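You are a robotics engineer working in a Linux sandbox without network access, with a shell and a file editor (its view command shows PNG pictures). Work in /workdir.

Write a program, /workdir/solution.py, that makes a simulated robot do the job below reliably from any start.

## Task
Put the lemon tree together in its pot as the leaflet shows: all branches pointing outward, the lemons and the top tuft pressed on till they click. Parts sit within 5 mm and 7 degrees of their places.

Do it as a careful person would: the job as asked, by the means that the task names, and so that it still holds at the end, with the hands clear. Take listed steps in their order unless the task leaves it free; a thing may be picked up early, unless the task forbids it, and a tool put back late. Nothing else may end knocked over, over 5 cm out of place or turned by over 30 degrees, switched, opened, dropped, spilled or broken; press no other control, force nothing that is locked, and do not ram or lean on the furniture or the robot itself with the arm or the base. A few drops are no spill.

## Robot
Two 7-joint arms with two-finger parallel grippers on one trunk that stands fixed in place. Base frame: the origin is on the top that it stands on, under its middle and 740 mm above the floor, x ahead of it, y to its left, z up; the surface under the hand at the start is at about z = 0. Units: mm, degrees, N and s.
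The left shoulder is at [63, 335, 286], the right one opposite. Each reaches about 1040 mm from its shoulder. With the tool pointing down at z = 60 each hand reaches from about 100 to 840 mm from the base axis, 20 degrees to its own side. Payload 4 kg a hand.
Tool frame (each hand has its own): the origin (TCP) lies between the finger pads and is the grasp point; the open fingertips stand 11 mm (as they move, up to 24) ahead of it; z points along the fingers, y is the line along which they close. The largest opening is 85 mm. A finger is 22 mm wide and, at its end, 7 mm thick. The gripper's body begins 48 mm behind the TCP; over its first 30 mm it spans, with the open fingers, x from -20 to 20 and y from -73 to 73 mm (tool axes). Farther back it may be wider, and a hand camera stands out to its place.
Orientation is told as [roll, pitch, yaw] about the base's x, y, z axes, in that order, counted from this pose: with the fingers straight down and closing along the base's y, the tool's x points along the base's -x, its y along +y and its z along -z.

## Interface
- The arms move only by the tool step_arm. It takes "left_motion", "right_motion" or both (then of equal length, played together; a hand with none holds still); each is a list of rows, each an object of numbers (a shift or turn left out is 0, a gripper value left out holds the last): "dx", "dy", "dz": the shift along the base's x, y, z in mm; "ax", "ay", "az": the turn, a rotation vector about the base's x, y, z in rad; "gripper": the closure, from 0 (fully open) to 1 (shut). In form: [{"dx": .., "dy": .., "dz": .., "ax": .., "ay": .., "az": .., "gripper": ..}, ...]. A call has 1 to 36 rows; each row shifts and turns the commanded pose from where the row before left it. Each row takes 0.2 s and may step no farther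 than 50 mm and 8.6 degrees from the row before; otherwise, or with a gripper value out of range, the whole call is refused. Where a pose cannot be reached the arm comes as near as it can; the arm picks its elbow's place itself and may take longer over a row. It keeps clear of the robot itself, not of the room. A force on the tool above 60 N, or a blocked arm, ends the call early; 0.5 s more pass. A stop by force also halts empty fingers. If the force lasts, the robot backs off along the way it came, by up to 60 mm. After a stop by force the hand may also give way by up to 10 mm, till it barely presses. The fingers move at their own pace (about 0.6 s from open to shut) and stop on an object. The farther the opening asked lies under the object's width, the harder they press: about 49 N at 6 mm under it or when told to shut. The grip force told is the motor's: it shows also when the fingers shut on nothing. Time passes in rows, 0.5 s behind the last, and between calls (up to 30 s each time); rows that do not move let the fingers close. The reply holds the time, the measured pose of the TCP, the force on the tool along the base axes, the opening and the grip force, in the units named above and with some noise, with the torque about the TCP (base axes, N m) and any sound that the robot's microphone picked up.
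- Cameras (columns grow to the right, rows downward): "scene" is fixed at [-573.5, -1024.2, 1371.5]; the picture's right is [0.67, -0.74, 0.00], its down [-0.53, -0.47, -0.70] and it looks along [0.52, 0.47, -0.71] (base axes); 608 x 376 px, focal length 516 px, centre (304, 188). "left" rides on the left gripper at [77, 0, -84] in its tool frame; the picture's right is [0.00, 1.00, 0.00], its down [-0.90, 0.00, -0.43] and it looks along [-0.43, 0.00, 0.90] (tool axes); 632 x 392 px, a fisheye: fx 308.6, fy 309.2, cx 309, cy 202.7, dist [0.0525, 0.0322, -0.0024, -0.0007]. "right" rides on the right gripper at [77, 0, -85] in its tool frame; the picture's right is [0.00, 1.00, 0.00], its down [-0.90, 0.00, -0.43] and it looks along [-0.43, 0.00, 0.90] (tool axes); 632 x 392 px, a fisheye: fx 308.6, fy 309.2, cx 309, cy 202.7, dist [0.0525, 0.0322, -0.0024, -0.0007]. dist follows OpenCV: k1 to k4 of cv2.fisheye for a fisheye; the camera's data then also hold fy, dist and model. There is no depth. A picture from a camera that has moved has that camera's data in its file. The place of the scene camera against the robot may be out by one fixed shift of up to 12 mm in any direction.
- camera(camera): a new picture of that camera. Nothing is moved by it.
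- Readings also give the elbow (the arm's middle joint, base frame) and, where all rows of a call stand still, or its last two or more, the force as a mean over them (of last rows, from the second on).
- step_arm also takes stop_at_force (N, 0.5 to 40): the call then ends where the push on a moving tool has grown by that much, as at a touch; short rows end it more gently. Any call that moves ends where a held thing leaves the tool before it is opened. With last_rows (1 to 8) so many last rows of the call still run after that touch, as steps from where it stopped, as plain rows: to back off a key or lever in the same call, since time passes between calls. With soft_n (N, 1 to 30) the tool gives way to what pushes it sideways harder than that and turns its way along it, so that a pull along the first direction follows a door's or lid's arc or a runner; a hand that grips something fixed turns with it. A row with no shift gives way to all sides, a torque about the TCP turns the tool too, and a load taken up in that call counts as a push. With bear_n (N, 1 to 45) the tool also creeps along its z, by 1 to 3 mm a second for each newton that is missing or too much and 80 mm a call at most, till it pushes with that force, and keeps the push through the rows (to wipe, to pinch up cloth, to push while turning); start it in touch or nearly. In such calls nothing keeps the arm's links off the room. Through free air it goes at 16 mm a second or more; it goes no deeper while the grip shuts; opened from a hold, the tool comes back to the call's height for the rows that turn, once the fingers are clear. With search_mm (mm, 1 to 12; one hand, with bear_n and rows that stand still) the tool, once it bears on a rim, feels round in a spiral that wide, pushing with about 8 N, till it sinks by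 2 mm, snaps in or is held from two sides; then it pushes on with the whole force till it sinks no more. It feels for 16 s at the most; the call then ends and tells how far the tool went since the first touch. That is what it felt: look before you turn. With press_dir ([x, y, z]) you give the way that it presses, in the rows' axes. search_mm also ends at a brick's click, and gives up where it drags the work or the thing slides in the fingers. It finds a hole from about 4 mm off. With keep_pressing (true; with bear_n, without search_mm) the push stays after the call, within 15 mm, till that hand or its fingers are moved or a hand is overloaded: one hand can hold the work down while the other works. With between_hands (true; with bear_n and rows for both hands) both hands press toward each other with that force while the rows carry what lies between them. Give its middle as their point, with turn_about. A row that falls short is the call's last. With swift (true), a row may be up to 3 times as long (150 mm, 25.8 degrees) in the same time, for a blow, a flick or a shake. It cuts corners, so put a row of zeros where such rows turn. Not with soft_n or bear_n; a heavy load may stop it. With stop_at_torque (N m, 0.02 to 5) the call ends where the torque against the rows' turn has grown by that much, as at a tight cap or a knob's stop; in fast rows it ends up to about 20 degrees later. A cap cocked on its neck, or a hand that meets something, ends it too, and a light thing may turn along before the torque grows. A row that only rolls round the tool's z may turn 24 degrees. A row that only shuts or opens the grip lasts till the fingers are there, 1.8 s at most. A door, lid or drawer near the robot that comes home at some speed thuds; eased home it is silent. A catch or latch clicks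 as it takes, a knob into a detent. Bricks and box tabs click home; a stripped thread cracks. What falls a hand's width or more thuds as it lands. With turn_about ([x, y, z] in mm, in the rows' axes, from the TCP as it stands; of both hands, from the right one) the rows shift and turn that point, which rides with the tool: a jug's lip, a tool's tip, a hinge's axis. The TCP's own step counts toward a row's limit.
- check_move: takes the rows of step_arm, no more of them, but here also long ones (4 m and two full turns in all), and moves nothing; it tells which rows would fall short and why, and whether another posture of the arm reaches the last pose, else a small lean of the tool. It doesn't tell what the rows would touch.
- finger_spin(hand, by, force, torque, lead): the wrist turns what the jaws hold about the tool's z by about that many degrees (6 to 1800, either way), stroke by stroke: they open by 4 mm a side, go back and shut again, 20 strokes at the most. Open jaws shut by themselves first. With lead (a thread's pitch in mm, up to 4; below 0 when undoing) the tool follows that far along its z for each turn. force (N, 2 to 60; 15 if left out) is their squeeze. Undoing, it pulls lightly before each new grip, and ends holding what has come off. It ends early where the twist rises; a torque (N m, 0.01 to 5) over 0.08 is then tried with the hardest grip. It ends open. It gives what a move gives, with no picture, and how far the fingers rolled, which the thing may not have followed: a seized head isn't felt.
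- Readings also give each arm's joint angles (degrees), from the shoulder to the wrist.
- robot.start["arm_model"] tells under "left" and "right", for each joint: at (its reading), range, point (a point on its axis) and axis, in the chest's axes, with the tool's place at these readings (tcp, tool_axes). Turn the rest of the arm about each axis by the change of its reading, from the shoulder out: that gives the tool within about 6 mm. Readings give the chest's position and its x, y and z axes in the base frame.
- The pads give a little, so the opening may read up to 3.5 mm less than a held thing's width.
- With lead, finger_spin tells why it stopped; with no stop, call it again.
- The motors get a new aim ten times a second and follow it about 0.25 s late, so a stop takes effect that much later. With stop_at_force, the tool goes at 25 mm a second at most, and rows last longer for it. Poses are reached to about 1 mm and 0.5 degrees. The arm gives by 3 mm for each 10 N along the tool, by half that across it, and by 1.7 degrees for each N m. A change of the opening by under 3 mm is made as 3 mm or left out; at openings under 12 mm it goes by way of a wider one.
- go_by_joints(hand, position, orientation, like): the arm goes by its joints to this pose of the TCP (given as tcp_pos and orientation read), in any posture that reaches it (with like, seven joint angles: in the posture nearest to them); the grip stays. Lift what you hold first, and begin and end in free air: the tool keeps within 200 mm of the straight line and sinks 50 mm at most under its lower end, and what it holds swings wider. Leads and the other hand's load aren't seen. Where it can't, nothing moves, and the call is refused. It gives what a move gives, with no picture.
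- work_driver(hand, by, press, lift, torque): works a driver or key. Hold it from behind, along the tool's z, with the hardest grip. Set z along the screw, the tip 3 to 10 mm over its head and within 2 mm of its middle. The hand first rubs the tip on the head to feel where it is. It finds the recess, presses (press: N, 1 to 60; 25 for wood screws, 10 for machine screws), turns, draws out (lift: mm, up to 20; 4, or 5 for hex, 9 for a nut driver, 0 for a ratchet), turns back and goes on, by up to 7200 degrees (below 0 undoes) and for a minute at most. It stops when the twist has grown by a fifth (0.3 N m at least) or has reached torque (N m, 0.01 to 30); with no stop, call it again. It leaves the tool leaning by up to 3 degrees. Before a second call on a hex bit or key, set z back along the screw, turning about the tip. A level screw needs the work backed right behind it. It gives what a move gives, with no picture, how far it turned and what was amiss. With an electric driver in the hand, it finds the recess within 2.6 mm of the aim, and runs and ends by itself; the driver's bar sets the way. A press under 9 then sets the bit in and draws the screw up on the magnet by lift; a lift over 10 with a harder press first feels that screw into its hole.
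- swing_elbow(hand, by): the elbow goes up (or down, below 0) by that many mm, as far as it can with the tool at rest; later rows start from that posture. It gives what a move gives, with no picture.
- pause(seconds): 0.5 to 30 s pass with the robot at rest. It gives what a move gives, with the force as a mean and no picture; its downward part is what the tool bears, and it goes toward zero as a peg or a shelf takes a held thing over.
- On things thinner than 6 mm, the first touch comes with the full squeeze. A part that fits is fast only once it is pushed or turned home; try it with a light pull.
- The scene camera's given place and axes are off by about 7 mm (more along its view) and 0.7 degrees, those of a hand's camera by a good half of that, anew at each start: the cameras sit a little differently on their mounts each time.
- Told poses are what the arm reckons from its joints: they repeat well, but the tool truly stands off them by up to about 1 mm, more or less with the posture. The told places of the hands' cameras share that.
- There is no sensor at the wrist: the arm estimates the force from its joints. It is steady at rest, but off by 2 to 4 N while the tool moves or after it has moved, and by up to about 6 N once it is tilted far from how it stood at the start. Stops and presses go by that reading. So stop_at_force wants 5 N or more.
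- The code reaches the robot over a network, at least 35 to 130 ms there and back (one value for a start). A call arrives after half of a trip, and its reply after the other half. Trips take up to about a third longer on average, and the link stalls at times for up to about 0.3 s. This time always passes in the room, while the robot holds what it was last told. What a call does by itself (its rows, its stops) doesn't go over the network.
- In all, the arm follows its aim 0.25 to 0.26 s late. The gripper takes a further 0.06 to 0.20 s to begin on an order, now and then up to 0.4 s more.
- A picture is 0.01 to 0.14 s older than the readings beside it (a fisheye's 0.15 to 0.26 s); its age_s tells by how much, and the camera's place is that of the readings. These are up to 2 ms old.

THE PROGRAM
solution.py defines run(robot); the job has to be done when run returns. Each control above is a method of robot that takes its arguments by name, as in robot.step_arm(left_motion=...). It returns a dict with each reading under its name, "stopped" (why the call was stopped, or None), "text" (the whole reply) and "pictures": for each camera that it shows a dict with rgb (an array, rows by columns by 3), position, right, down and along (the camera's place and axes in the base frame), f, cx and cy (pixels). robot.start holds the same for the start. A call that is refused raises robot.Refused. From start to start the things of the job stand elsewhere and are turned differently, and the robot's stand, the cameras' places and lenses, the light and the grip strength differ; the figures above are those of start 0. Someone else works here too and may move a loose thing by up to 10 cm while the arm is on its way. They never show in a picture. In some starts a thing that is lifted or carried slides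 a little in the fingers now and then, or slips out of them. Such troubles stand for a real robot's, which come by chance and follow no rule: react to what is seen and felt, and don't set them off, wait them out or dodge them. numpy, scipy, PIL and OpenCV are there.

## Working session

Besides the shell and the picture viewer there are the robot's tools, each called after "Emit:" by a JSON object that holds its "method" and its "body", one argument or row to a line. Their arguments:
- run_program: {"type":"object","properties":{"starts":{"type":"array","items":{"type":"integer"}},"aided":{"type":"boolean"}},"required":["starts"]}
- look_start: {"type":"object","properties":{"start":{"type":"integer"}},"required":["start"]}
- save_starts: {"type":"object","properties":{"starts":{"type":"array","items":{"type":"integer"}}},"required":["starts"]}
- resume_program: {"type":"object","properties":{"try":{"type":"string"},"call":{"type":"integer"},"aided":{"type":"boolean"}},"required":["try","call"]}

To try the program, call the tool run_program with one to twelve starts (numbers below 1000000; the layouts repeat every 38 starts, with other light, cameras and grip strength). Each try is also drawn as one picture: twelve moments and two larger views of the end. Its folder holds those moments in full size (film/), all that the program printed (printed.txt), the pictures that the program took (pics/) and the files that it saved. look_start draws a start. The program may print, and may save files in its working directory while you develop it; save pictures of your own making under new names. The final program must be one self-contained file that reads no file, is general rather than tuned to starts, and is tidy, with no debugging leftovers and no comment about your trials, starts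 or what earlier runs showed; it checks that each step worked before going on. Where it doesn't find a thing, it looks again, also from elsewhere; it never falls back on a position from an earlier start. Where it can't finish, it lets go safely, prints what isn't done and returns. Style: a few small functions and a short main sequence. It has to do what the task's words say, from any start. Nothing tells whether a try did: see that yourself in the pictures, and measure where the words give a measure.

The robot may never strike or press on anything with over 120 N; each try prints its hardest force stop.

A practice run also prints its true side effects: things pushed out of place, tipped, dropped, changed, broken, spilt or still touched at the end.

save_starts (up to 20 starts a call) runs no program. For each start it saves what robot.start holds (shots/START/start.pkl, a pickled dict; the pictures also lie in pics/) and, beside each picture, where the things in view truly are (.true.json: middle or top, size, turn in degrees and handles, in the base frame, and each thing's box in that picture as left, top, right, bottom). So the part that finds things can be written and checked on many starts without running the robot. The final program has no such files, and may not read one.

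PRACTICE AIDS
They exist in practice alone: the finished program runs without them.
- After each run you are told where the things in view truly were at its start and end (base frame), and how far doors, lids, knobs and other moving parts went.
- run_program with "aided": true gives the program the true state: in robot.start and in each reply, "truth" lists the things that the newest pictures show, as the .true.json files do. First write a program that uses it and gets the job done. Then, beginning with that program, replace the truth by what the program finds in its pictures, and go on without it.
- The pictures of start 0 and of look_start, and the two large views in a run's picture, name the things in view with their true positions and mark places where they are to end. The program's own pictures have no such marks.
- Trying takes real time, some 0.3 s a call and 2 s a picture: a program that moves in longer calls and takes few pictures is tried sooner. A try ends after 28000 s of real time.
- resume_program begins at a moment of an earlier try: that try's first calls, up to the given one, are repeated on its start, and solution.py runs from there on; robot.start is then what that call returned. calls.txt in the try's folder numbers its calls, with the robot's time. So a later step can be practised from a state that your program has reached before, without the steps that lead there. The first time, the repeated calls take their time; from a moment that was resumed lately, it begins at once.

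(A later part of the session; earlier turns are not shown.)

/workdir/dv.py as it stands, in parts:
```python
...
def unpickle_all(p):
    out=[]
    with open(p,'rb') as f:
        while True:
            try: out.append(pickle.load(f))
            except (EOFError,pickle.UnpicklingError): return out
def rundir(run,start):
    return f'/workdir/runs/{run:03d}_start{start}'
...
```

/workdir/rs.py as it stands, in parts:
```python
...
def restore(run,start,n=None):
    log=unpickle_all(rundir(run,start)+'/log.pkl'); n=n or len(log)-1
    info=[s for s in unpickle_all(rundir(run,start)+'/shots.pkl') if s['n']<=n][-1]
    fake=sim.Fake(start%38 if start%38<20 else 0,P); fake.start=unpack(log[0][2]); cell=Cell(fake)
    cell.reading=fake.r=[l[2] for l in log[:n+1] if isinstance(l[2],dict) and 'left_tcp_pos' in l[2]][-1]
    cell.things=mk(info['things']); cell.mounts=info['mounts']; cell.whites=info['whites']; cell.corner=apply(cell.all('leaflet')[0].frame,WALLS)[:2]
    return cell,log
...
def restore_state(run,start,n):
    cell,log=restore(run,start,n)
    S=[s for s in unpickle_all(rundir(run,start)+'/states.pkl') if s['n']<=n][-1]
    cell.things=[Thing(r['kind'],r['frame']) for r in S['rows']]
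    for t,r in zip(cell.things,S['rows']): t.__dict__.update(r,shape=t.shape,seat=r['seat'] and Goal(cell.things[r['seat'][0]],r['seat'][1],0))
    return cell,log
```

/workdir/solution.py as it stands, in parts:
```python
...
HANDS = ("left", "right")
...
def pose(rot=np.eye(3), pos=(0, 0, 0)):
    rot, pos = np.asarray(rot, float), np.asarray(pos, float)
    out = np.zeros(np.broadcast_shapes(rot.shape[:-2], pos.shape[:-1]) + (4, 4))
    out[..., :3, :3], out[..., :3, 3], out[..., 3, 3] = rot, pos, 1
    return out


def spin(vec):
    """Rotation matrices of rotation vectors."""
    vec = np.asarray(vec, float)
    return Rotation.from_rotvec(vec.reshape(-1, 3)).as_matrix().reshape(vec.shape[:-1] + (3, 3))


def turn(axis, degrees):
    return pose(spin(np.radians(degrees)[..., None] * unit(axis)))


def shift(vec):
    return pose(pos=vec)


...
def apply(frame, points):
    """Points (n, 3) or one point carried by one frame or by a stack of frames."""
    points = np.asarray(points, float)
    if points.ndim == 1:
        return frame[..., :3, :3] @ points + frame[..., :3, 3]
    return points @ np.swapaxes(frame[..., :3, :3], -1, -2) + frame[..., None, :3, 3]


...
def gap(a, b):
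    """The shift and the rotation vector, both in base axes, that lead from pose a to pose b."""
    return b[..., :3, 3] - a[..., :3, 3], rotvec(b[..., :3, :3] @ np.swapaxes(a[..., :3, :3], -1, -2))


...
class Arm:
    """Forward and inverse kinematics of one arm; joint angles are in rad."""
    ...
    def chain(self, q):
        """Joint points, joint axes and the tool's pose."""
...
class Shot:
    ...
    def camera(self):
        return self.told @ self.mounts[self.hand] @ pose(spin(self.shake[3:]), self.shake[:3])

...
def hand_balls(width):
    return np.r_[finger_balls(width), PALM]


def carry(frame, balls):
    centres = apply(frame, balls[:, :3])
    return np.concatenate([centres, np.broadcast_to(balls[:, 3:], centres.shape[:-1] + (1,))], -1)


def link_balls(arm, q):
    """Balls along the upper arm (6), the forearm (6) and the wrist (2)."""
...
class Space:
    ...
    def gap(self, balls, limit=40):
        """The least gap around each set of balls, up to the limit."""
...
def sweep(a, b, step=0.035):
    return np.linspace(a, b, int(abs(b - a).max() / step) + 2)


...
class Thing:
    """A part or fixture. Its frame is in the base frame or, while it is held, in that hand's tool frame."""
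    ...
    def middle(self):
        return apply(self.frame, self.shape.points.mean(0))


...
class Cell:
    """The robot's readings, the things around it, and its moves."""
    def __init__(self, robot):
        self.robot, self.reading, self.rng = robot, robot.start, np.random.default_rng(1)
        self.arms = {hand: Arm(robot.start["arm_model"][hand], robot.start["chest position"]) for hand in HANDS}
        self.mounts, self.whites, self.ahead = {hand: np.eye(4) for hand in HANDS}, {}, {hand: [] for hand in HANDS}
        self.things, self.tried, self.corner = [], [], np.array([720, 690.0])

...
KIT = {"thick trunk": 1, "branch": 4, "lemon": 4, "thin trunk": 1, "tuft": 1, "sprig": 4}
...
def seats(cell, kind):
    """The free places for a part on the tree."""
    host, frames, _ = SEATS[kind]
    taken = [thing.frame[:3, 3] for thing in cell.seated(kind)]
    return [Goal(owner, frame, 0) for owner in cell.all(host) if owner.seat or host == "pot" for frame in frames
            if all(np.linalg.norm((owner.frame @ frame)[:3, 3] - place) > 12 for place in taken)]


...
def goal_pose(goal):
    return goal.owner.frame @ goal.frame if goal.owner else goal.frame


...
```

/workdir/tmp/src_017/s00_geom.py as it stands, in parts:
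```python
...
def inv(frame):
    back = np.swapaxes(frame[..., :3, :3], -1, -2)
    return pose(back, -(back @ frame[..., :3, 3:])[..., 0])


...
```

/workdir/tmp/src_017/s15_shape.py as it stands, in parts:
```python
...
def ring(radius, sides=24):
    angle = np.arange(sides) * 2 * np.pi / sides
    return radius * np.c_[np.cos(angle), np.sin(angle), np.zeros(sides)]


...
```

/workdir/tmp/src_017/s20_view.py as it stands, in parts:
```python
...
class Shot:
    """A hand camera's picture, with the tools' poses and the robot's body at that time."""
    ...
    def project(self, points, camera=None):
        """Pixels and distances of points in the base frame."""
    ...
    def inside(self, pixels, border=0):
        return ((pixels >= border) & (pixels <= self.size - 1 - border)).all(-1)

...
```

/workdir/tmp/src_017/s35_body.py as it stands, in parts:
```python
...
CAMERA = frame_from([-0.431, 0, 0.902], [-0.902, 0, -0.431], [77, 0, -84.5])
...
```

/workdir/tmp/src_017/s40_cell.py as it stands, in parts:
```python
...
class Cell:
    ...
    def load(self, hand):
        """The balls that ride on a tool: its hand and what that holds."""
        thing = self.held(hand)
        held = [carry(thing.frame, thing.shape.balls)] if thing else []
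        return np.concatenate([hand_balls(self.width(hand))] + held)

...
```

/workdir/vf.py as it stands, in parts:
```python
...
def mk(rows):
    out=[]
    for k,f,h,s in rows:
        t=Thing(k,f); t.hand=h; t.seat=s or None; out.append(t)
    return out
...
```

View /workdir/v/a.png

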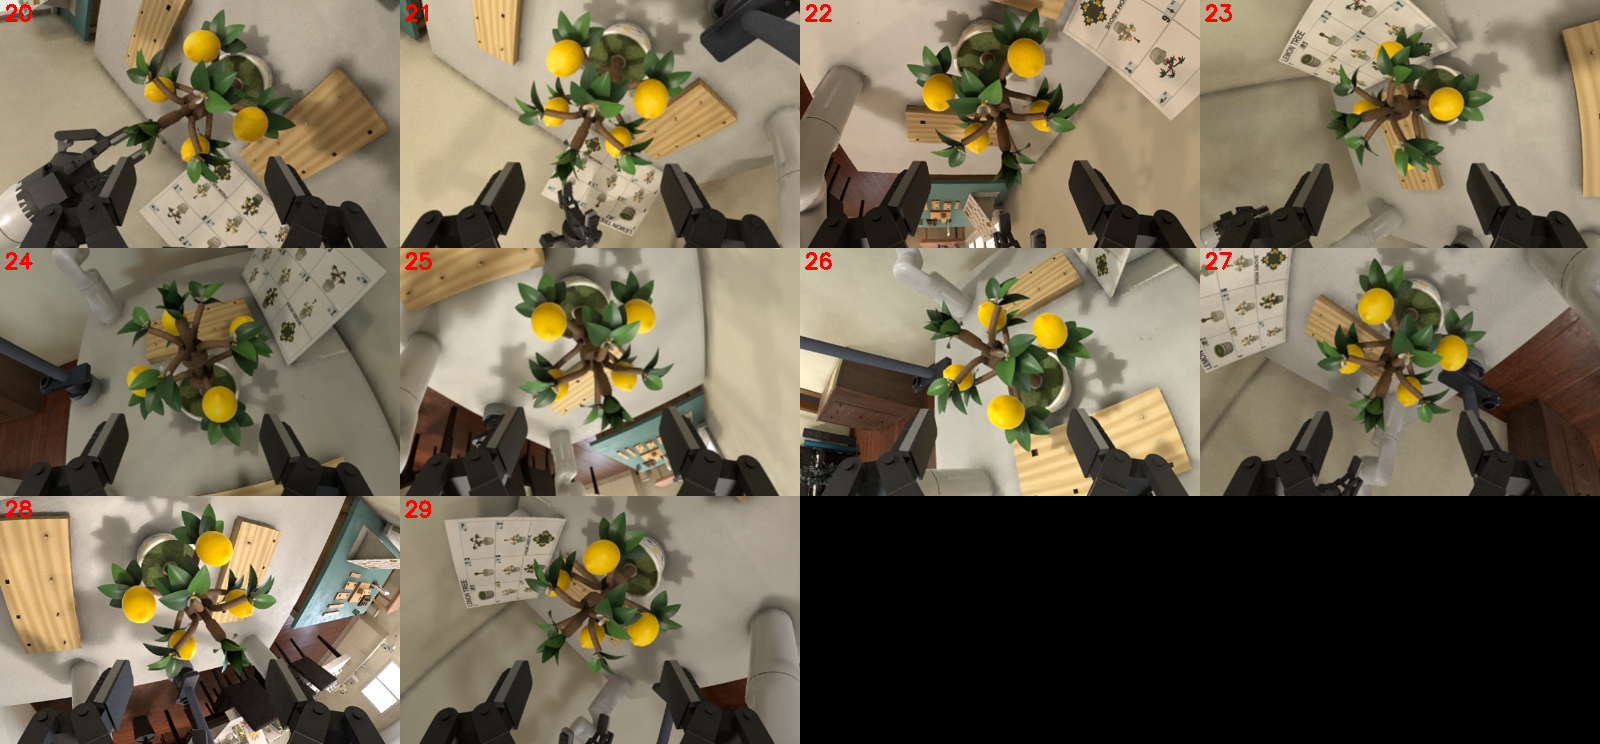

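View /workdir/runs/018_start29/film.png

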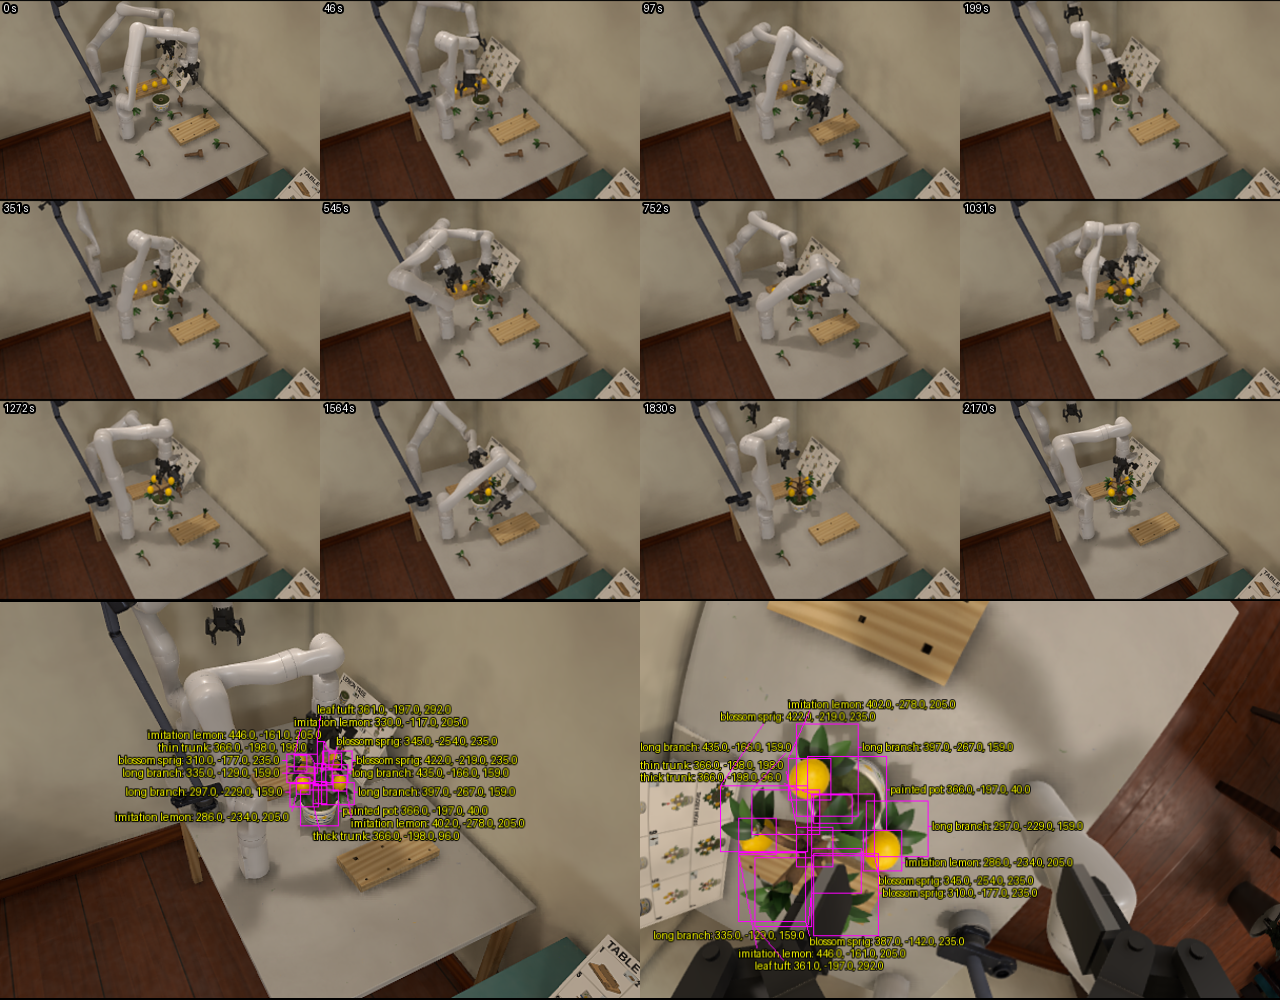

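```bash
cd /workdir && export OMP_NUM_THREADS=1 OPENBLAS_NUM_THREADS=1 && ls runs/018_start29/pics | head -4; cat runs/018_start29/pics/$(ls runs/018_start29/pics | grep json | sed -n 100p); echo; tail -8 runs/018_start29/calls.txt; cat > t74.py <<'EOF'
import glob,json,cv2,sys
sys.path.insert(0,'src')
from s90_main import *
D='runs/018_start29/pics/'
P=sorted(glob.glob(D+'*.png'),key=lambda p:int(p.split('/')[-1].split('_')[0]))
cams=[l.split() for l in open('runs/018_start29/calls.txt') if 'camera' in l]
print(len(P),len(cams))
def lemons(x,y,a): return np.array([[x+88.3*np.cos(np.radians(a+90*k)),y+88.3*np.sin(np.radians(a+90*k)),205] for k in range(4)])
A,B=lemons(380,-192,-172),lemons(366,-197,-156)
for p,c in zip(P[-len(cams):],cams):
    if float(c[1])<950: continue
    j=json.load(open(p[:-3]+'json')); im=cv2.imread(p)[...,::-1].astype(int)
    s=Shot(dict(j,rgb=im),'left',None,None,{'left':np.eye(4)})
    yel=(im[...,0]>120)&(im[...,2]<0.4*im[...,0])&(im[...,1]>0.6*im[...,0])
    out=[]
    for L in (A,B):
        pts=(L[:,None]+np.r_[ring(16,8),ring(16,8)[:,[0,2,1]]]).reshape(-1,3); px=s.project(pts)[0]; k=s.inside(px)
        out.append(int(yel[px[k,1].astype(int),px[k,0].astype(int)].sum()))
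    if abs(out[0]-out[1])>8 and float(c[1])<1500: print(c[0],c[1],p.split('/')[-1],out,'OLD' if out[0]>out[1] else 'NEW')
EOF
python3 t74.py | awk 'NR==1{print;next} {if($NF!=p){print prev; print $0}; p=$NF; prev=$0}' | head -30
```

```text
000_left.json
000_left.png
000_right.json
000_right.png
{"position": [137.7, 23.4, 160.4], "right": [-0.7593, 0.4889, 0.4296], "down": [0.6428, 0.46, 0.6126], "along": [0.1019, 0.7412, -0.6635], "f": 308.6, "cx": 309.0, "cy": 202.7, "fy": 309.2, "dist": [0.0525, 0.0322, -0.0024, -0.0007], "model": "fisheye", "age_s": 0.23}
1132 2153.2 s pause
1133 2153.3 s camera
1134 2157.8 s go_by_joints
1135 2160.6 s go_by_joints
1136 2161.7 s pause
1137 2161.9 s camera
1138 2167.0 s go_by_joints
1139 2170.1 s go_by_joints
257 254

514 967.5 563_left.png [23, 32] NEW
514 967.5 563_left.png [23, 32] NEW
535 1007.4 585_left.png [32, 20] OLD
```

```bash
cd /workdir && export OMP_NUM_THREADS=1 OPENBLAS_NUM_THREADS=1 && sed -i 's/ and float(c\[1\])<1500//' t74.py && python3 t74.py | awk 'NR>1{if($NF!=p){print prev; print $0}; p=$NF; prev=$0}' | head -30; sed -n '1000,1139p' runs/018_start29/calls.txt | awk '{printf "%s:%s:%s ", $1,$2,substr($4,1,4)}'
```

```text
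514 967.5 563_left.png [23, 32] NEW
514 967.5 563_left.png [23, 32] NEW
535 1007.4 585_left.png [32, 20] OLD
953 1785.7 1017_left.png [47, 20] OLD
960 1805.9 1024_right.png [19, 41] NEW
1000:1913.7:go_b 1001:1916.4:go_b 1002:1917.6:paus 1003:1917.8:came 1004:1918.8:step 1005:1919.9:paus 1006:1920.1:came 1007:1921.3:paus 1008:1921.4:came 1009:1922.9:step 1010:1923.8:step 1011:1926.7:step 1012:1927.8:paus 1013:1928.0:came 1014:1929.2:paus 1015:1929.3:came 1016:1930.4:step 1017:1931.6:step 1018:1933.5:step 1019:1934.9:step 1020:1936.1:paus 1021:1936.2:came 1022:1937.4:paus 1023:1937.5:came 1024:1951.1:go_b 1025:1953.2:go_b 1026:1954.3:paus 1027:1954.5:came 1028:1957.7:go_b 1029:1958.9:paus 1030:1959.0:came 1031:1970.1:step 1032:1971.6:go_b 1033:1975.0:go_b 1034:1977.3:go_b 1035:1978.4:paus 1036:1978.6:came 1037:1979.8:step 1038:1981.7:step 1039:1982.9:step 1040:1985.8:step 1041:1986.9:paus 1042:1987.0:came 1043:1995.6:go_b 1044:1996.5:step 1045:1999.5:go_b 1046:2001.9:go_b 1047:2003.0:paus 1048:2003.2:came 1049:2004.3:paus 1050:2004.5:came 1051:2007.0:step 1052:2009.0:step 1053:2010.1:step 1054:2011.3:step 1055:2013.4:step 1056:2014.8:step 1057:2015.9:paus 1058:2016.0:came 1059:2017.3:paus 1060:2017.5:came 1061:2022.5:go_b 1062:2025.2:go_b 1063:2026.1:step 1064:2030.0:go_b 1065:2032.4:go_b 1066:2033.5:paus 1067:2033.7:came 1068:2034.8:paus 1069:2035.0:came 1070:2038.3:step 1071:2039.5:paus 1072:2040.4:step 1073:2042.3:step 1074:2043.5:step 1075:2044.6:step 1076:2046.6:step 1077:2047.9:step 1078:2049.0:paus 1079:2049.3:came 1080:2050.4:paus 1081:2050.7:came 1082:2057.5:go_b 1083:2061.4:go_b 1084:2065.4:go_b 1085:2067.5:go_b 1086:2068.6:paus 1087:2068.8:came 1088:2074.0:go_b 1089:2077.6:go_b 1090:2078.9:go_b 1091:2080.3:step 1092:2081.5:paus 1093:2081.6:came 1094:2085.3:step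 1095:2086.5:paus 1096:2086.6:came 1097:2087.9:paus 1098:2088.1:came 1099:2092.5:go_b 1100:2093.9:go_b 1101:2098.2:go_b 1102:2102.5:go_b 1103:2103.7:paus 1104:2103.8:came 1105:2105.3:step 1106:2106.1:step 1107:2108.6:step 1108:2109.8:paus 1109:2109.9:came 1110:2111.1:paus 1111:2111.2:came 1112:2117.8:go_b 1113:2123.2:go_b 1114:2126.0:go_b 1115:2127.1:go_b 1116:2128.2:paus 1117:2128.4:came 1118:2129.4:step 1119:2130.6:step 1120:2132.7:step 1121:2134.3:step 1122:2135.5:paus 1123:2135.8:came 1124:2136.9:paus 1125:2137.1:came 1126:2140.5:go_b 1127:2143.1:go_b 1128:2144.3:paus 1129:2144.4:came 1130:2150.5:go_b 1131:2152.0:step 1132:2153.2:paus 1133:2153.3:came 1134:2157.8:go_b 1135:2160.6:go_b 1136:2161.7:paus 1137:2161.9:came 1138:2167.0:go_b 1139:2170.1:go_b 
```

```bash
cd /workdir && export OMP_NUM_THREADS=1 OPENBLAS_NUM_THREADS=1 && sed -n '915,975p' runs/018_start29/calls.txt | awk '{printf "%s:%s:%s ", $1,$2,substr($4,1,4)}'; echo; cat >> t74.py <<'EOF'
ims=[]
for p,c in zip(P[-len(cams):],cams):
    if not 935<int(c[0])<975: continue
    j=json.load(open(p[:-3]+'json')); im=cv2.imread(p); s=Shot(dict(j,rgb=im),'left',None,None,{'left':np.eye(4)})
    T=s.told@inv(CAMERA); print('>>',c[0],c[1],p.split('/')[-1],'tcp',T[:3,3].round(),'z',T[:3,2].round(2))
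    for L,col in ((A,(0,0,255)),(B,(255,0,0))):
        for q in s.project(L)[0]: cv2.circle(im,tuple(map(int,q)),5,col,-1)
    cv2.putText(im,c[0]+' '+p.split('_')[-1][:-4],(4,24),0,.8,(0,0,255),2); ims.append(cv2.resize(im,(480,298)))
ims+=[ims[0]*0]*(-len(ims)%3)
cv2.imwrite('/workdir/v/a.png',np.vstack([np.hstack(ims[i:i+3]) for i in range(0,len(ims),3)]))
EOF
python3 t74.py | grep '>>'
```

```text
915:1712.7:go_b 916:1718.1:go_b 917:1719.8:go_b 918:1720.9:paus 919:1721.0:came 920:1722.4:step 921:1724.2:step 922:1725.3:step 923:1728.1:step 924:1729.3:paus 925:1729.4:came 926:1736.8:go_b 927:1738.9:go_b 928:1740.8:go_b 929:1742.3:step 930:1746.5:go_b 931:1748.8:go_b 932:1751.3:go_b 933:1753.1:go_b 934:1754.2:paus 935:1754.4:came 936:1755.5:paus 937:1755.7:came 938:1758.0:step 939:1759.9:step 940:1761.1:step 941:1762.2:step 942:1764.2:step 943:1765.6:step 944:1766.7:paus 945:1766.9:came 946:1768.1:paus 947:1768.2:came 948:1771.6:go_b 949:1773.8:go_b 950:1783.0:go_b 951:1784.4:go_b 952:1785.5:paus 953:1785.7:came 954:1793.7:go_b 955:1798.9:go_b 956:1801.4:go_b 957:1803.0:go_b 958:1804.5:step 959:1805.7:paus 960:1805.9:came 961:1808.4:step 962:1809.2:step 963:1814.0:step 964:1817.5:go_b 965:1818.5:step 966:1822.3:go_b 967:1824.3:go_b 968:1826.2:go_b 969:1829.7:go_b 970:1833.9:go_b 971:1836.3:go_b 972:1837.5:paus 973:1837.7:came 974:1842.0:go_b 975:1846.4:go_b 
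>> 937 1755.7 1001_right.png tcp [253. 163. 246.] z [-0.48  0.12 -0.87]
>> 945 1766.9 1009_left.png tcp [216. 136. 258.] z [ 0.41  0.58 -0.71]
>> 947 1768.2 1011_right.png tcp [279. 157. 294.] z [-0.48  0.12 -0.87]
>> 953 1785.7 1017_left.png tcp [ 419. -140.  298.] z [-0.16 -0.23 -0.96]
>> 960 1805.9 1024_right.png tcp [ 312. -144.  251.] z [ 0.8  -0.55 -0.22]
>> 973 1837.7 1038_right.png tcp [ 396. -324.  228.] z [-0.16  0.62 -0.77]
```

View /workdir/v/a.png

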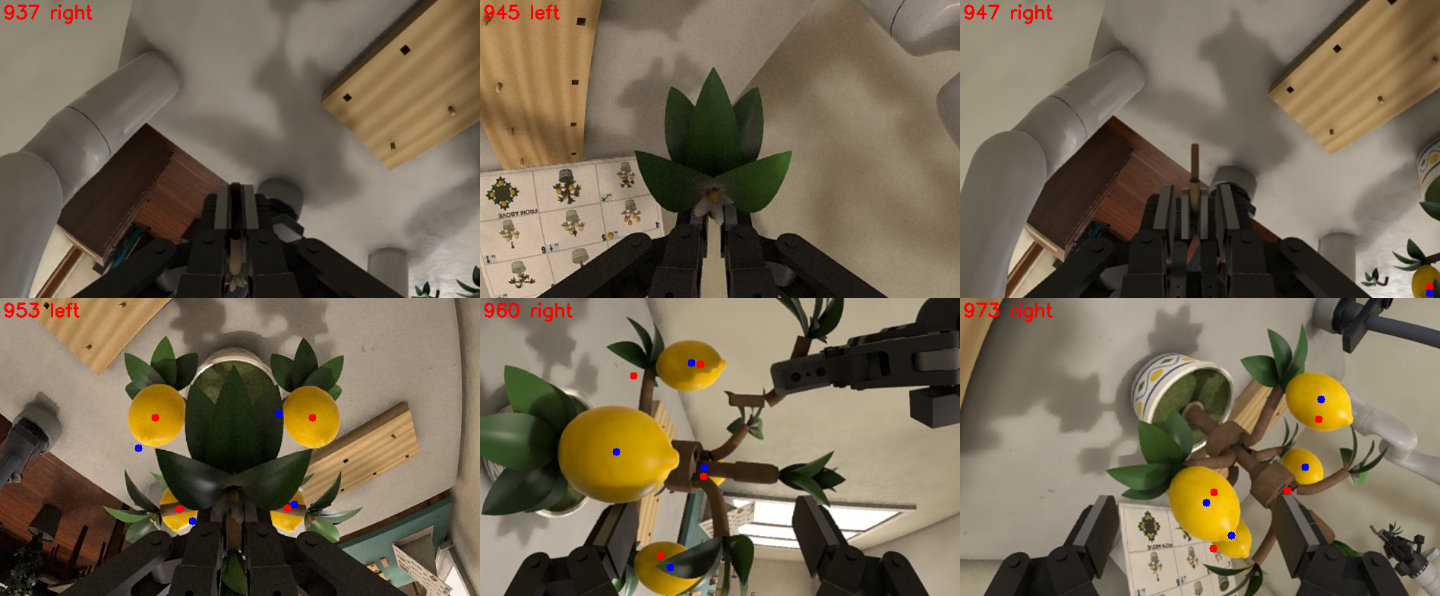

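```bash
cd /workdir && cat > exp/probe.py <<'EOF'
import pickle
def run(robot):
    s = robot.start
    pickle.dump({k: v for k, v in s.items() if k != 'pictures'}, open('probe.pkl', 'wb'))
    print(s['t'], s['right_tcp_pos'], s['right_joint angles'], s['right_grip_width'], s['right_contact_force'], s['stopped'], s.get('heard'))
    r = robot.camera(camera='scene')
    print([(t['centre'], t.get('turn')) for t in r.get('truth', []) if 'pot' in t['name']])
EOF
cp exp/probe.py solution.py
```

```text
(no output)
```

Emit:
{"method": "resume_program", "body": {
  "try": "018_start29",
  "call": 955,
  "aided": true
}}

```text
start 29: the program ran to its end; ended at 1806 s after 1 calls; force stops 0; side effects: none; picture: runs/019_start29/film.png
truly, at the start (base frame, mm): painted pot middle [380.0, -192.0, 40.0], turned -172.0 degrees; thick trunk middle [350.0, -682.0, 17.0], turned 65.0 degrees; thin trunk middle [532.0, -221.0, 21.0], turned 158.0 degrees; long branch middle [139.0, 149.0, 20.0], turned 79.0 degrees; blossom sprig middle [64.0, -572.0, 20.0], turned 107.0 degrees; long branch middle [181.0, -144.0, 20.0], turned -68.0 degrees; blossom sprig middle [254.0, -347.0, 20.0], turned 22.0 degrees; long branch middle [312.0, 244.0, 20.0], turned 143.0 degrees; blossom sprig middle [416.0, -332.0, 20.0], turned 168.0 degrees; long branch middle [512.0, 157.0, 37.0], turned 91.0 degrees; blossom sprig middle [545.0, -697.0, 20.0], turned 149.0 degrees; imitation lemon middle [256.0, 1.0, 61.0], turned -89.0 degrees; imitation lemon middle [342.0, 2.0, 61.0], turned -89.0 degrees; imitation lemon middle [428.0, 3.0, 61.0], turned -89.0 degrees; imitation lemon middle [514.0, 4.0, 61.0], turned -89.0 degrees; leaf tuft middle [583.0,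 -450.0, 72.0], turned -87.0 degrees
truly, at the end (base frame, mm): painted pot middle [380.0, -192.0, 40.0], turned -172.0 degrees; thick trunk middle [380.0, -192.0, 96.0], turned 8.0 degrees; thin trunk middle [553.0, -321.0, 21.0], turned -1.0 degrees; long branch middle [369.0, -117.0, 159.0], turned 98.0 degrees; blossom sprig middle [64.0, -572.0, 20.0], turned 107.0 degrees; long branch middle [455.0, -182.0, 159.0], turned 8.0 degrees; blossom sprig middle [172.0, -164.0, 27.0], turned -7.0 degrees; long branch middle [390.0, -267.0, 159.0], turned -82.0 degrees; blossom sprig middle [404.0, -353.0, 20.0], turned 157.0 degrees; long branch middle [305.0, -202.0, 159.0], turned -172.0 degrees; blossom sprig middle [465.0, -327.0, 27.0], turned 107.0 degrees; imitation lemon middle [391.0, -280.0, 206.0], turned 103.0 degrees; imitation lemon middle [467.0, -182.0, 206.0], turned -90.0 degrees; imitation lemon middle [292.0, -204.0, 205.0], turned 33.0 degrees; imitation lemon middle [367.0, -105.0, 205.0], turned 59.0 degrees; leaf tuft middle [188.0, -85.0, 9.0], turned -141.0 degrees
1805.7 [180.4, 48.7, 238.1] [73.6, 24.7, -33.8, 105.4, 47.7, 76.6, -62.9] 22.9 [-0.3, 0.0, 0.0] None None
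[([380.0, -192.0, 40.0], None)]
```

Emit:
{"method": "resume_program", "body": {
  "try": "018_start29",
  "call": 956,
  "aided": true
}}

```text
start 29: the program ran to its end; ended at 1808 s after 1 calls; force stops 0; side effects: none; picture: runs/020_start29/film.png
truly, at the start (base frame, mm): painted pot middle [380.0, -192.0, 40.0], turned -172.0 degrees; thick trunk middle [350.0, -682.0, 17.0], turned 65.0 degrees; thin trunk middle [532.0, -221.0, 21.0], turned 158.0 degrees; long branch middle [139.0, 149.0, 20.0], turned 79.0 degrees; blossom sprig middle [64.0, -572.0, 20.0], turned 107.0 degrees; long branch middle [181.0, -144.0, 20.0], turned -68.0 degrees; blossom sprig middle [254.0, -347.0, 20.0], turned 22.0 degrees; long branch middle [312.0, 244.0, 20.0], turned 143.0 degrees; blossom sprig middle [416.0, -332.0, 20.0], turned 168.0 degrees; long branch middle [512.0, 157.0, 37.0], turned 91.0 degrees; blossom sprig middle [545.0, -697.0, 20.0], turned 149.0 degrees; imitation lemon middle [256.0, 1.0, 61.0], turned -89.0 degrees; imitation lemon middle [342.0, 2.0, 61.0], turned -89.0 degrees; imitation lemon middle [428.0, 3.0, 61.0], turned -89.0 degrees; imitation lemon middle [514.0, 4.0, 61.0], turned -89.0 degrees; leaf tuft middle [583.0, -450.0, 72.0], turned -87.0 degrees
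truly, at the end (base frame, mm): painted pot middle [380.0, -192.0, 40.0], turned -172.0 degrees; thick trunk middle [380.0, -192.0, 96.0], turned 8.0 degrees; thin trunk middle [553.0, -321.0, 21.0], turned -1.0 degrees; long branch middle [369.0, -117.0, 159.0], turned 98.0 degrees; blossom sprig middle [64.0, -572.0, 20.0], turned 107.0 degrees; long branch middle [455.0, -182.0, 159.0], turned 8.0 degrees; blossom sprig middle [172.0, -164.0, 27.0], turned -7.0 degrees; long branch middle [390.0, -267.0, 159.0], turned -82.0 degrees; blossom sprig middle [404.0, -353.0, 20.0], turned 157.0 degrees; long branch middle [305.0, -202.0, 159.0], turned -172.0 degrees; blossom sprig middle [465.0, -327.0, 27.0], turned 107.0 degrees; imitation lemon middle [391.0, -280.0, 206.0], turned 103.0 degrees; imitation lemon middle [467.0, -182.0, 206.0], turned -90.0 degrees; imitation lemon middle [292.0, -204.0, 205.0], turned 33.0 degrees; imitation lemon middle [367.0, -105.0, 205.0], turned 59.0 degrees; leaf tuft middle [188.0, -85.0, 9.0], turned -141.0 degrees
1808.1 [366.8, 12.5, 246.7] [86.1, 39.4, 0.9, 106.1, 65.7, 81.9, -70.0] 22.9 [0.6, -0.2, -0.2] None None
[([380.0, -192.0, 40.0], None)]
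```

Emit:
{"method": "resume_program", "body": {
  "try": "018_start29",
  "call": 957,
  "aided": true
}}

```text
start 29: the program ran to its end; ended at 1810 s after 1 calls; force stops 0; side effects: none; picture: runs/021_start29/film.png
truly, at the start (base frame, mm): painted pot middle [380.0, -192.0, 40.0], turned -172.0 degrees; thick trunk middle [350.0, -682.0, 17.0], turned 65.0 degrees; thin trunk middle [532.0, -221.0, 21.0], turned 158.0 degrees; long branch middle [139.0, 149.0, 20.0], turned 79.0 degrees; blossom sprig middle [64.0, -572.0, 20.0], turned 107.0 degrees; long branch middle [181.0, -144.0, 20.0], turned -68.0 degrees; blossom sprig middle [254.0, -347.0, 20.0], turned 22.0 degrees; long branch middle [312.0, 244.0, 20.0], turned 143.0 degrees; blossom sprig middle [416.0, -332.0, 20.0], turned 168.0 degrees; long branch middle [512.0, 157.0, 37.0], turned 91.0 degrees; blossom sprig middle [545.0, -697.0, 20.0], turned 149.0 degrees; imitation lemon middle [256.0, 1.0, 61.0], turned -89.0 degrees; imitation lemon middle [342.0, 2.0, 61.0], turned -89.0 degrees; imitation lemon middle [428.0, 3.0, 61.0], turned -89.0 degrees; imitation lemon middle [514.0, 4.0, 61.0], turned -89.0 degrees; leaf tuft middle [583.0, -450.0, 72.0], turned -87.0 degrees
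truly, at the end (base frame, mm): painted pot middle [380.0, -192.0, 40.0], turned -172.0 degrees; thick trunk middle [380.0, -192.0, 96.0], turned 8.0 degrees; thin trunk middle [553.0, -321.0, 21.0], turned -1.0 degrees; long branch middle [369.0, -117.0, 159.0], turned 98.0 degrees; blossom sprig middle [64.0, -572.0, 20.0], turned 107.0 degrees; long branch middle [455.0, -182.0, 159.0], turned 8.0 degrees; blossom sprig middle [172.0, -164.0, 27.0], turned -7.0 degrees; long branch middle [390.0, -267.0, 159.0], turned -82.0 degrees; blossom sprig middle [404.0, -353.0, 20.0], turned 157.0 degrees; long branch middle [305.0, -202.0, 159.0], turned -172.0 degrees; blossom sprig middle [465.0, -327.0, 27.0], turned 107.0 degrees; imitation lemon middle [391.0, -280.0, 206.0], turned 103.0 degrees; imitation lemon middle [467.0, -182.0, 206.0], turned -90.0 degrees; imitation lemon middle [292.0, -204.0, 205.0], turned 33.0 degrees; imitation lemon middle [367.0, -105.0, 205.0], turned 59.0 degrees; leaf tuft middle [188.0, -85.0, 9.0], turned -141.0 degrees
1809.7 [312.1, -144.1, 251.3] [89.2, 37.9, -0.3, 124.0, 54.4, 87.8, -76.4] 22.9 [-0.1, -0.2, 0.4] None None
[([380.0, -192.0, 40.0], None)]
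```

```bash
cd /workdir && cp tmp/solution_017.py solution.py && export OMP_NUM_THREADS=1 OPENBLAS_NUM_THREADS=1 && cat > t75.py <<'EOF'
from rs import *
from s90_main import *
np.set_printoptions(precision=1,suppress=True,linewidth=170)
R=[pickle.load(open(f'runs/{r:03d}_start29/probe.pkl','rb')) for r in (19,20,21)]
first=unpickle_all(rundir(16,77)+'/log.pkl')[0][2]
class Rb: start=dict(first,**R[0])
cell=Cell(Rb); cell.things=[Thing('pot',shift([380,-192,0])@turn(Z,-172))]
for kind,n in KIT.items():
    for _ in range(n):
        t=Thing(kind,None); t.seat=seats(cell,kind)[0]; t.frame=goal_pose(t.seat); cell.things.append(t)
arm=cell.arms['right']; Q=[np.radians(r['right_joint angles']) for r in R]
print([arm.chain(q)[2][:3,3] for q in Q],[r['right_tcp_pos'] for r in R])
for a,b in zip(Q,Q[1:]):
    for w in (23,85):
        way=np.linspace(a,b,12); L,T=link_balls(arm,way); B=np.concatenate([L,carry(T,hand_balls(w))],-2)
        G=np.array([[(cKDTree(apply(t.frame,t.shape.points)).query(b[:,:3])[0]-b[:,3]).min() for b in B] for t in cell.things])
        print(w,G.min(0),[cell.things[i].kind for i in G.argmin(0)][-1])
    # the same ends, tool on a straight line
    TA,TB=arm.chain(a)[2],arm.chain(b)[2]; st,tw=gap(TA,TB); S=np.linspace(0,1,12)[:,None]
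    T=pose(spin(S*tw)@TA[:3,:3],TA[:3,3]+S*st); B=carry(T,hand_balls(23)); P=cKDTree(np.concatenate([apply(t.frame,t.shape.points) for t in cell.things]))
    print('line',(P.query(B[...,:3])[0]-B[...,3]).min(1))
print([(t.kind,t.middle()) for t in cell.things if t.kind in('sprig','lemon')])
EOF
python3 t75.py
```

```text
[array([180.7,  48.9, 238. ]), array([366.8,  12.3, 247.1]), array([ 311.9, -144.1,  251. ])] [[180.4, 48.7, 238.1], [366.8, 12.5, 246.7], [312.1, -144.1, 251.3]]
23 [178.2 165.8 151.2 138.1 123.9 111.2 100.9  93.5  84.8  80.2  80.4  84.7] branch
85 [162.7 153.2 145.  135.5 126.2 115.7 106.5  99.6  95.   88.8  81.7  79.2] branch
line [178.2 168.6 156.8 146.1 134.8 123.9 114.3 104.4  94.8  88.1  84.8  84.7]
23 [84.7 71.5 57.  42.2 28.3 16.   7.1  3.7  2.7 -2.3 -4.8 -3.4] sprig
85 [79.2 65.5 53.3 43.5 35.8 31.  27.7 18.5 11.8 13.7 17.9 21.7] sprig
line [84.7 72.5 57.8 43.7 30.4 18.5  9.9  6.8  2.  -4.2 -5.3 -3.4]
[('lemon', array([ 295.6, -203.9,  203.7])), ('lemon', array([ 391.9, -276.4,  203.7])), ('lemon', array([ 464.4, -180.1,  203.7])), ('lemon', array([ 368.1, -107.6,  203.7])), ('sprig', array([ 344.2, -239.3,  247.4])), ('sprig', array([ 427.3, -227.8,  247.4])), ('sprig', array([ 415.8, -144.7,  247.4])), ('sprig', array([ 332.7, -156.2,  247.4]))]
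```

```bash
cd /workdir; export OMP_NUM_THREADS=1 OPENBLAS_NUM_THREADS=1 && cat > t76.py <<'EOF'
"""least gap of hand, links and held part to known things on all logged go_by_joints moves"""
from rs import *
import sys
np.set_printoptions(precision=0,suppress=True,linewidth=170)
for arg in sys.argv[1:]:
    run,start=map(int,arg.split(':'))
    log=unpickle_all(rundir(run,start)+'/log.pkl'); S=unpickle_all(rundir(run,start)+'/shots.pkl'); ST=unpickle_all(rundir(run,start)+'/states.pkl')
    arms={h:Arm(log[0][2]['arm_model'][h],log[0][2]['chest position']) for h in HANDS}
    prev=log[0][2]; key=None; cnt=0; out=[]
    for n,(name,args,r) in enumerate(l[:3] for l in log):
        if not(isinstance(r,dict) and 'left_tcp_pos' in r): continue
        if name=='go_by_joints' and n>ST[0]['n']:
            s=[s for s in S if s['n']<n][-1]; st=[x for x in ST if x['n']<n][-1]
            rows=s['things'] if s['n']>st['n'] else [(x['kind'],x['frame'],x['hand'],x['seat']) for x in st['rows']]
            if key is not (s,st) and key!=(s['n'],st['n']):
                key=(s['n'],st['n']); T=mk(rows); free=[t for t in T if not t.hand]
                pts=[apply(t.frame,t.shape.points) for t in free]; own=np.repeat(np.arange(len(free)),[len(p) for p in pts]); tree=cKDTree(np.concatenate(pts),balanced_tree=False)
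            h=args['hand']; a,b=(np.radians(x[h+'_joint angles']) for x in (prev,r)); w=float(np.clip(prev[h+'_grip_width'],0,85))
            L,tool=link_balls(arms[h],sweep(a,b,0.04)); cnt+=1
            groups={'links':L,'hand':carry(tool,hand_balls(w))}
            for t in T:
                if t.hand==h and w>3: groups['held '+t.kind]=carry(tool@t.frame,t.shape.balls)
            for g,B in groups.items():
                d,i=tree.query(B[...,:3],distance_upper_bound=B[...,3].max()+10); d=d-B[...,3]
                if d.min()<7:
                    k=np.unravel_index(d.argmin(),d.shape); t=free[own[i[k]]]
                    nxt=next((l[0] for l in log[n+1:n+4] if l[0]!='pause'),'')
                    out.append(f"{n} {h[0]} {g} w{w:.0f} {d.min():.0f}mm {t.kind}{'*' if t.seat else ''} @{k[0]/(len(d)-1):.1f} then {nxt[:4]}")
        prev=r
    print(arg,cnt,out,flush=True)
EOF
(timeout 560 python3 t76.py 13:6 13:47 13:48 13:12 13:52 13:15 13:92 13:17 13:56 13:19 > tmp/a.txt 2>&1 & timeout 560 python3 t76.py 16:38 16:40 16:77 16:79 16:81 16:45 16:54 16:90 16:94 > tmp/b.txt 2>&1; wait); cat tmp/a.txt tmp/b.txt | cut -c1-1200
```

```text
13:6 257 ['665 r hand w32 5mm tuft @1.0 then came']
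13:47 216 ['658 r hand w32 4mm tuft @1.0 then came']
13:48 224 []
13:12 230 ['673 r hand w32 4mm tuft @1.0 then came']
13:52 212 ['421 l hand w60 6mm branch* @1.0 then came', '664 r hand w32 3mm tuft @1.0 then came']
13:15 227 []
13:92 256 ['418 r hand w61 7mm branch* @1.0 then came', '682 r hand w32 3mm tuft @1.0 then came', '1019 r hand w22 3mm sprig* @1.0 then step', '1052 l hand w24 7mm tuft* @0.0 then go_b']
13:17 230 []
13:56 259 ['708 l hand w32 6mm tuft @1.0 then came', '1009 r hand w6 6mm branch* @0.0 then go_b']
13:19 236 ['638 r hand w32 6mm tuft @1.0 then came', '996 r hand w22 -5mm sprig* @1.0 then step']
16:38 544 ['789 r hand w68 4mm branch* @1.0 then step', '1051 r hand w32 3mm tuft @1.0 then came', '1562 l links w85 -2mm sprig @1.0 then came', '1562 l hand w85 -21mm sprig @1.0 then came']
16:40 459 ['907 l hand w32 6mm tuft @1.0 then came', '1459 r hand w22 -5mm sprig* @1.0 then step', '1492 l hand w24 7mm tuft* @0.0 then go_b']
16:77 354 ['126 l hand w85 -5mm thick trunk @0.1 then came', '885 r hand w32 6mm tuft @1.0 then came']
16:79 442 ['893 r hand w32 4mm tuft @1.0 then came']
16:81 395 ['847 r hand w32 4mm tuft @1.0 then came', '1029 r hand w85 -6mm sprig @0.3 then go_b', '1335 l hand w24 5mm tuft* @0.0 then go_b']
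16:45 398 ['378 l held branch w11 -1mm lemon @0.0 then go_b']
16:54 374 ['827 r hand w32 3mm tuft @1.0 then came', '1202 r hand w22 -2mm sprig* @1.0 then step']
16:90 311 ['718 r hand w32 3mm tuft @1.0 then came']
16:94 349 []
```

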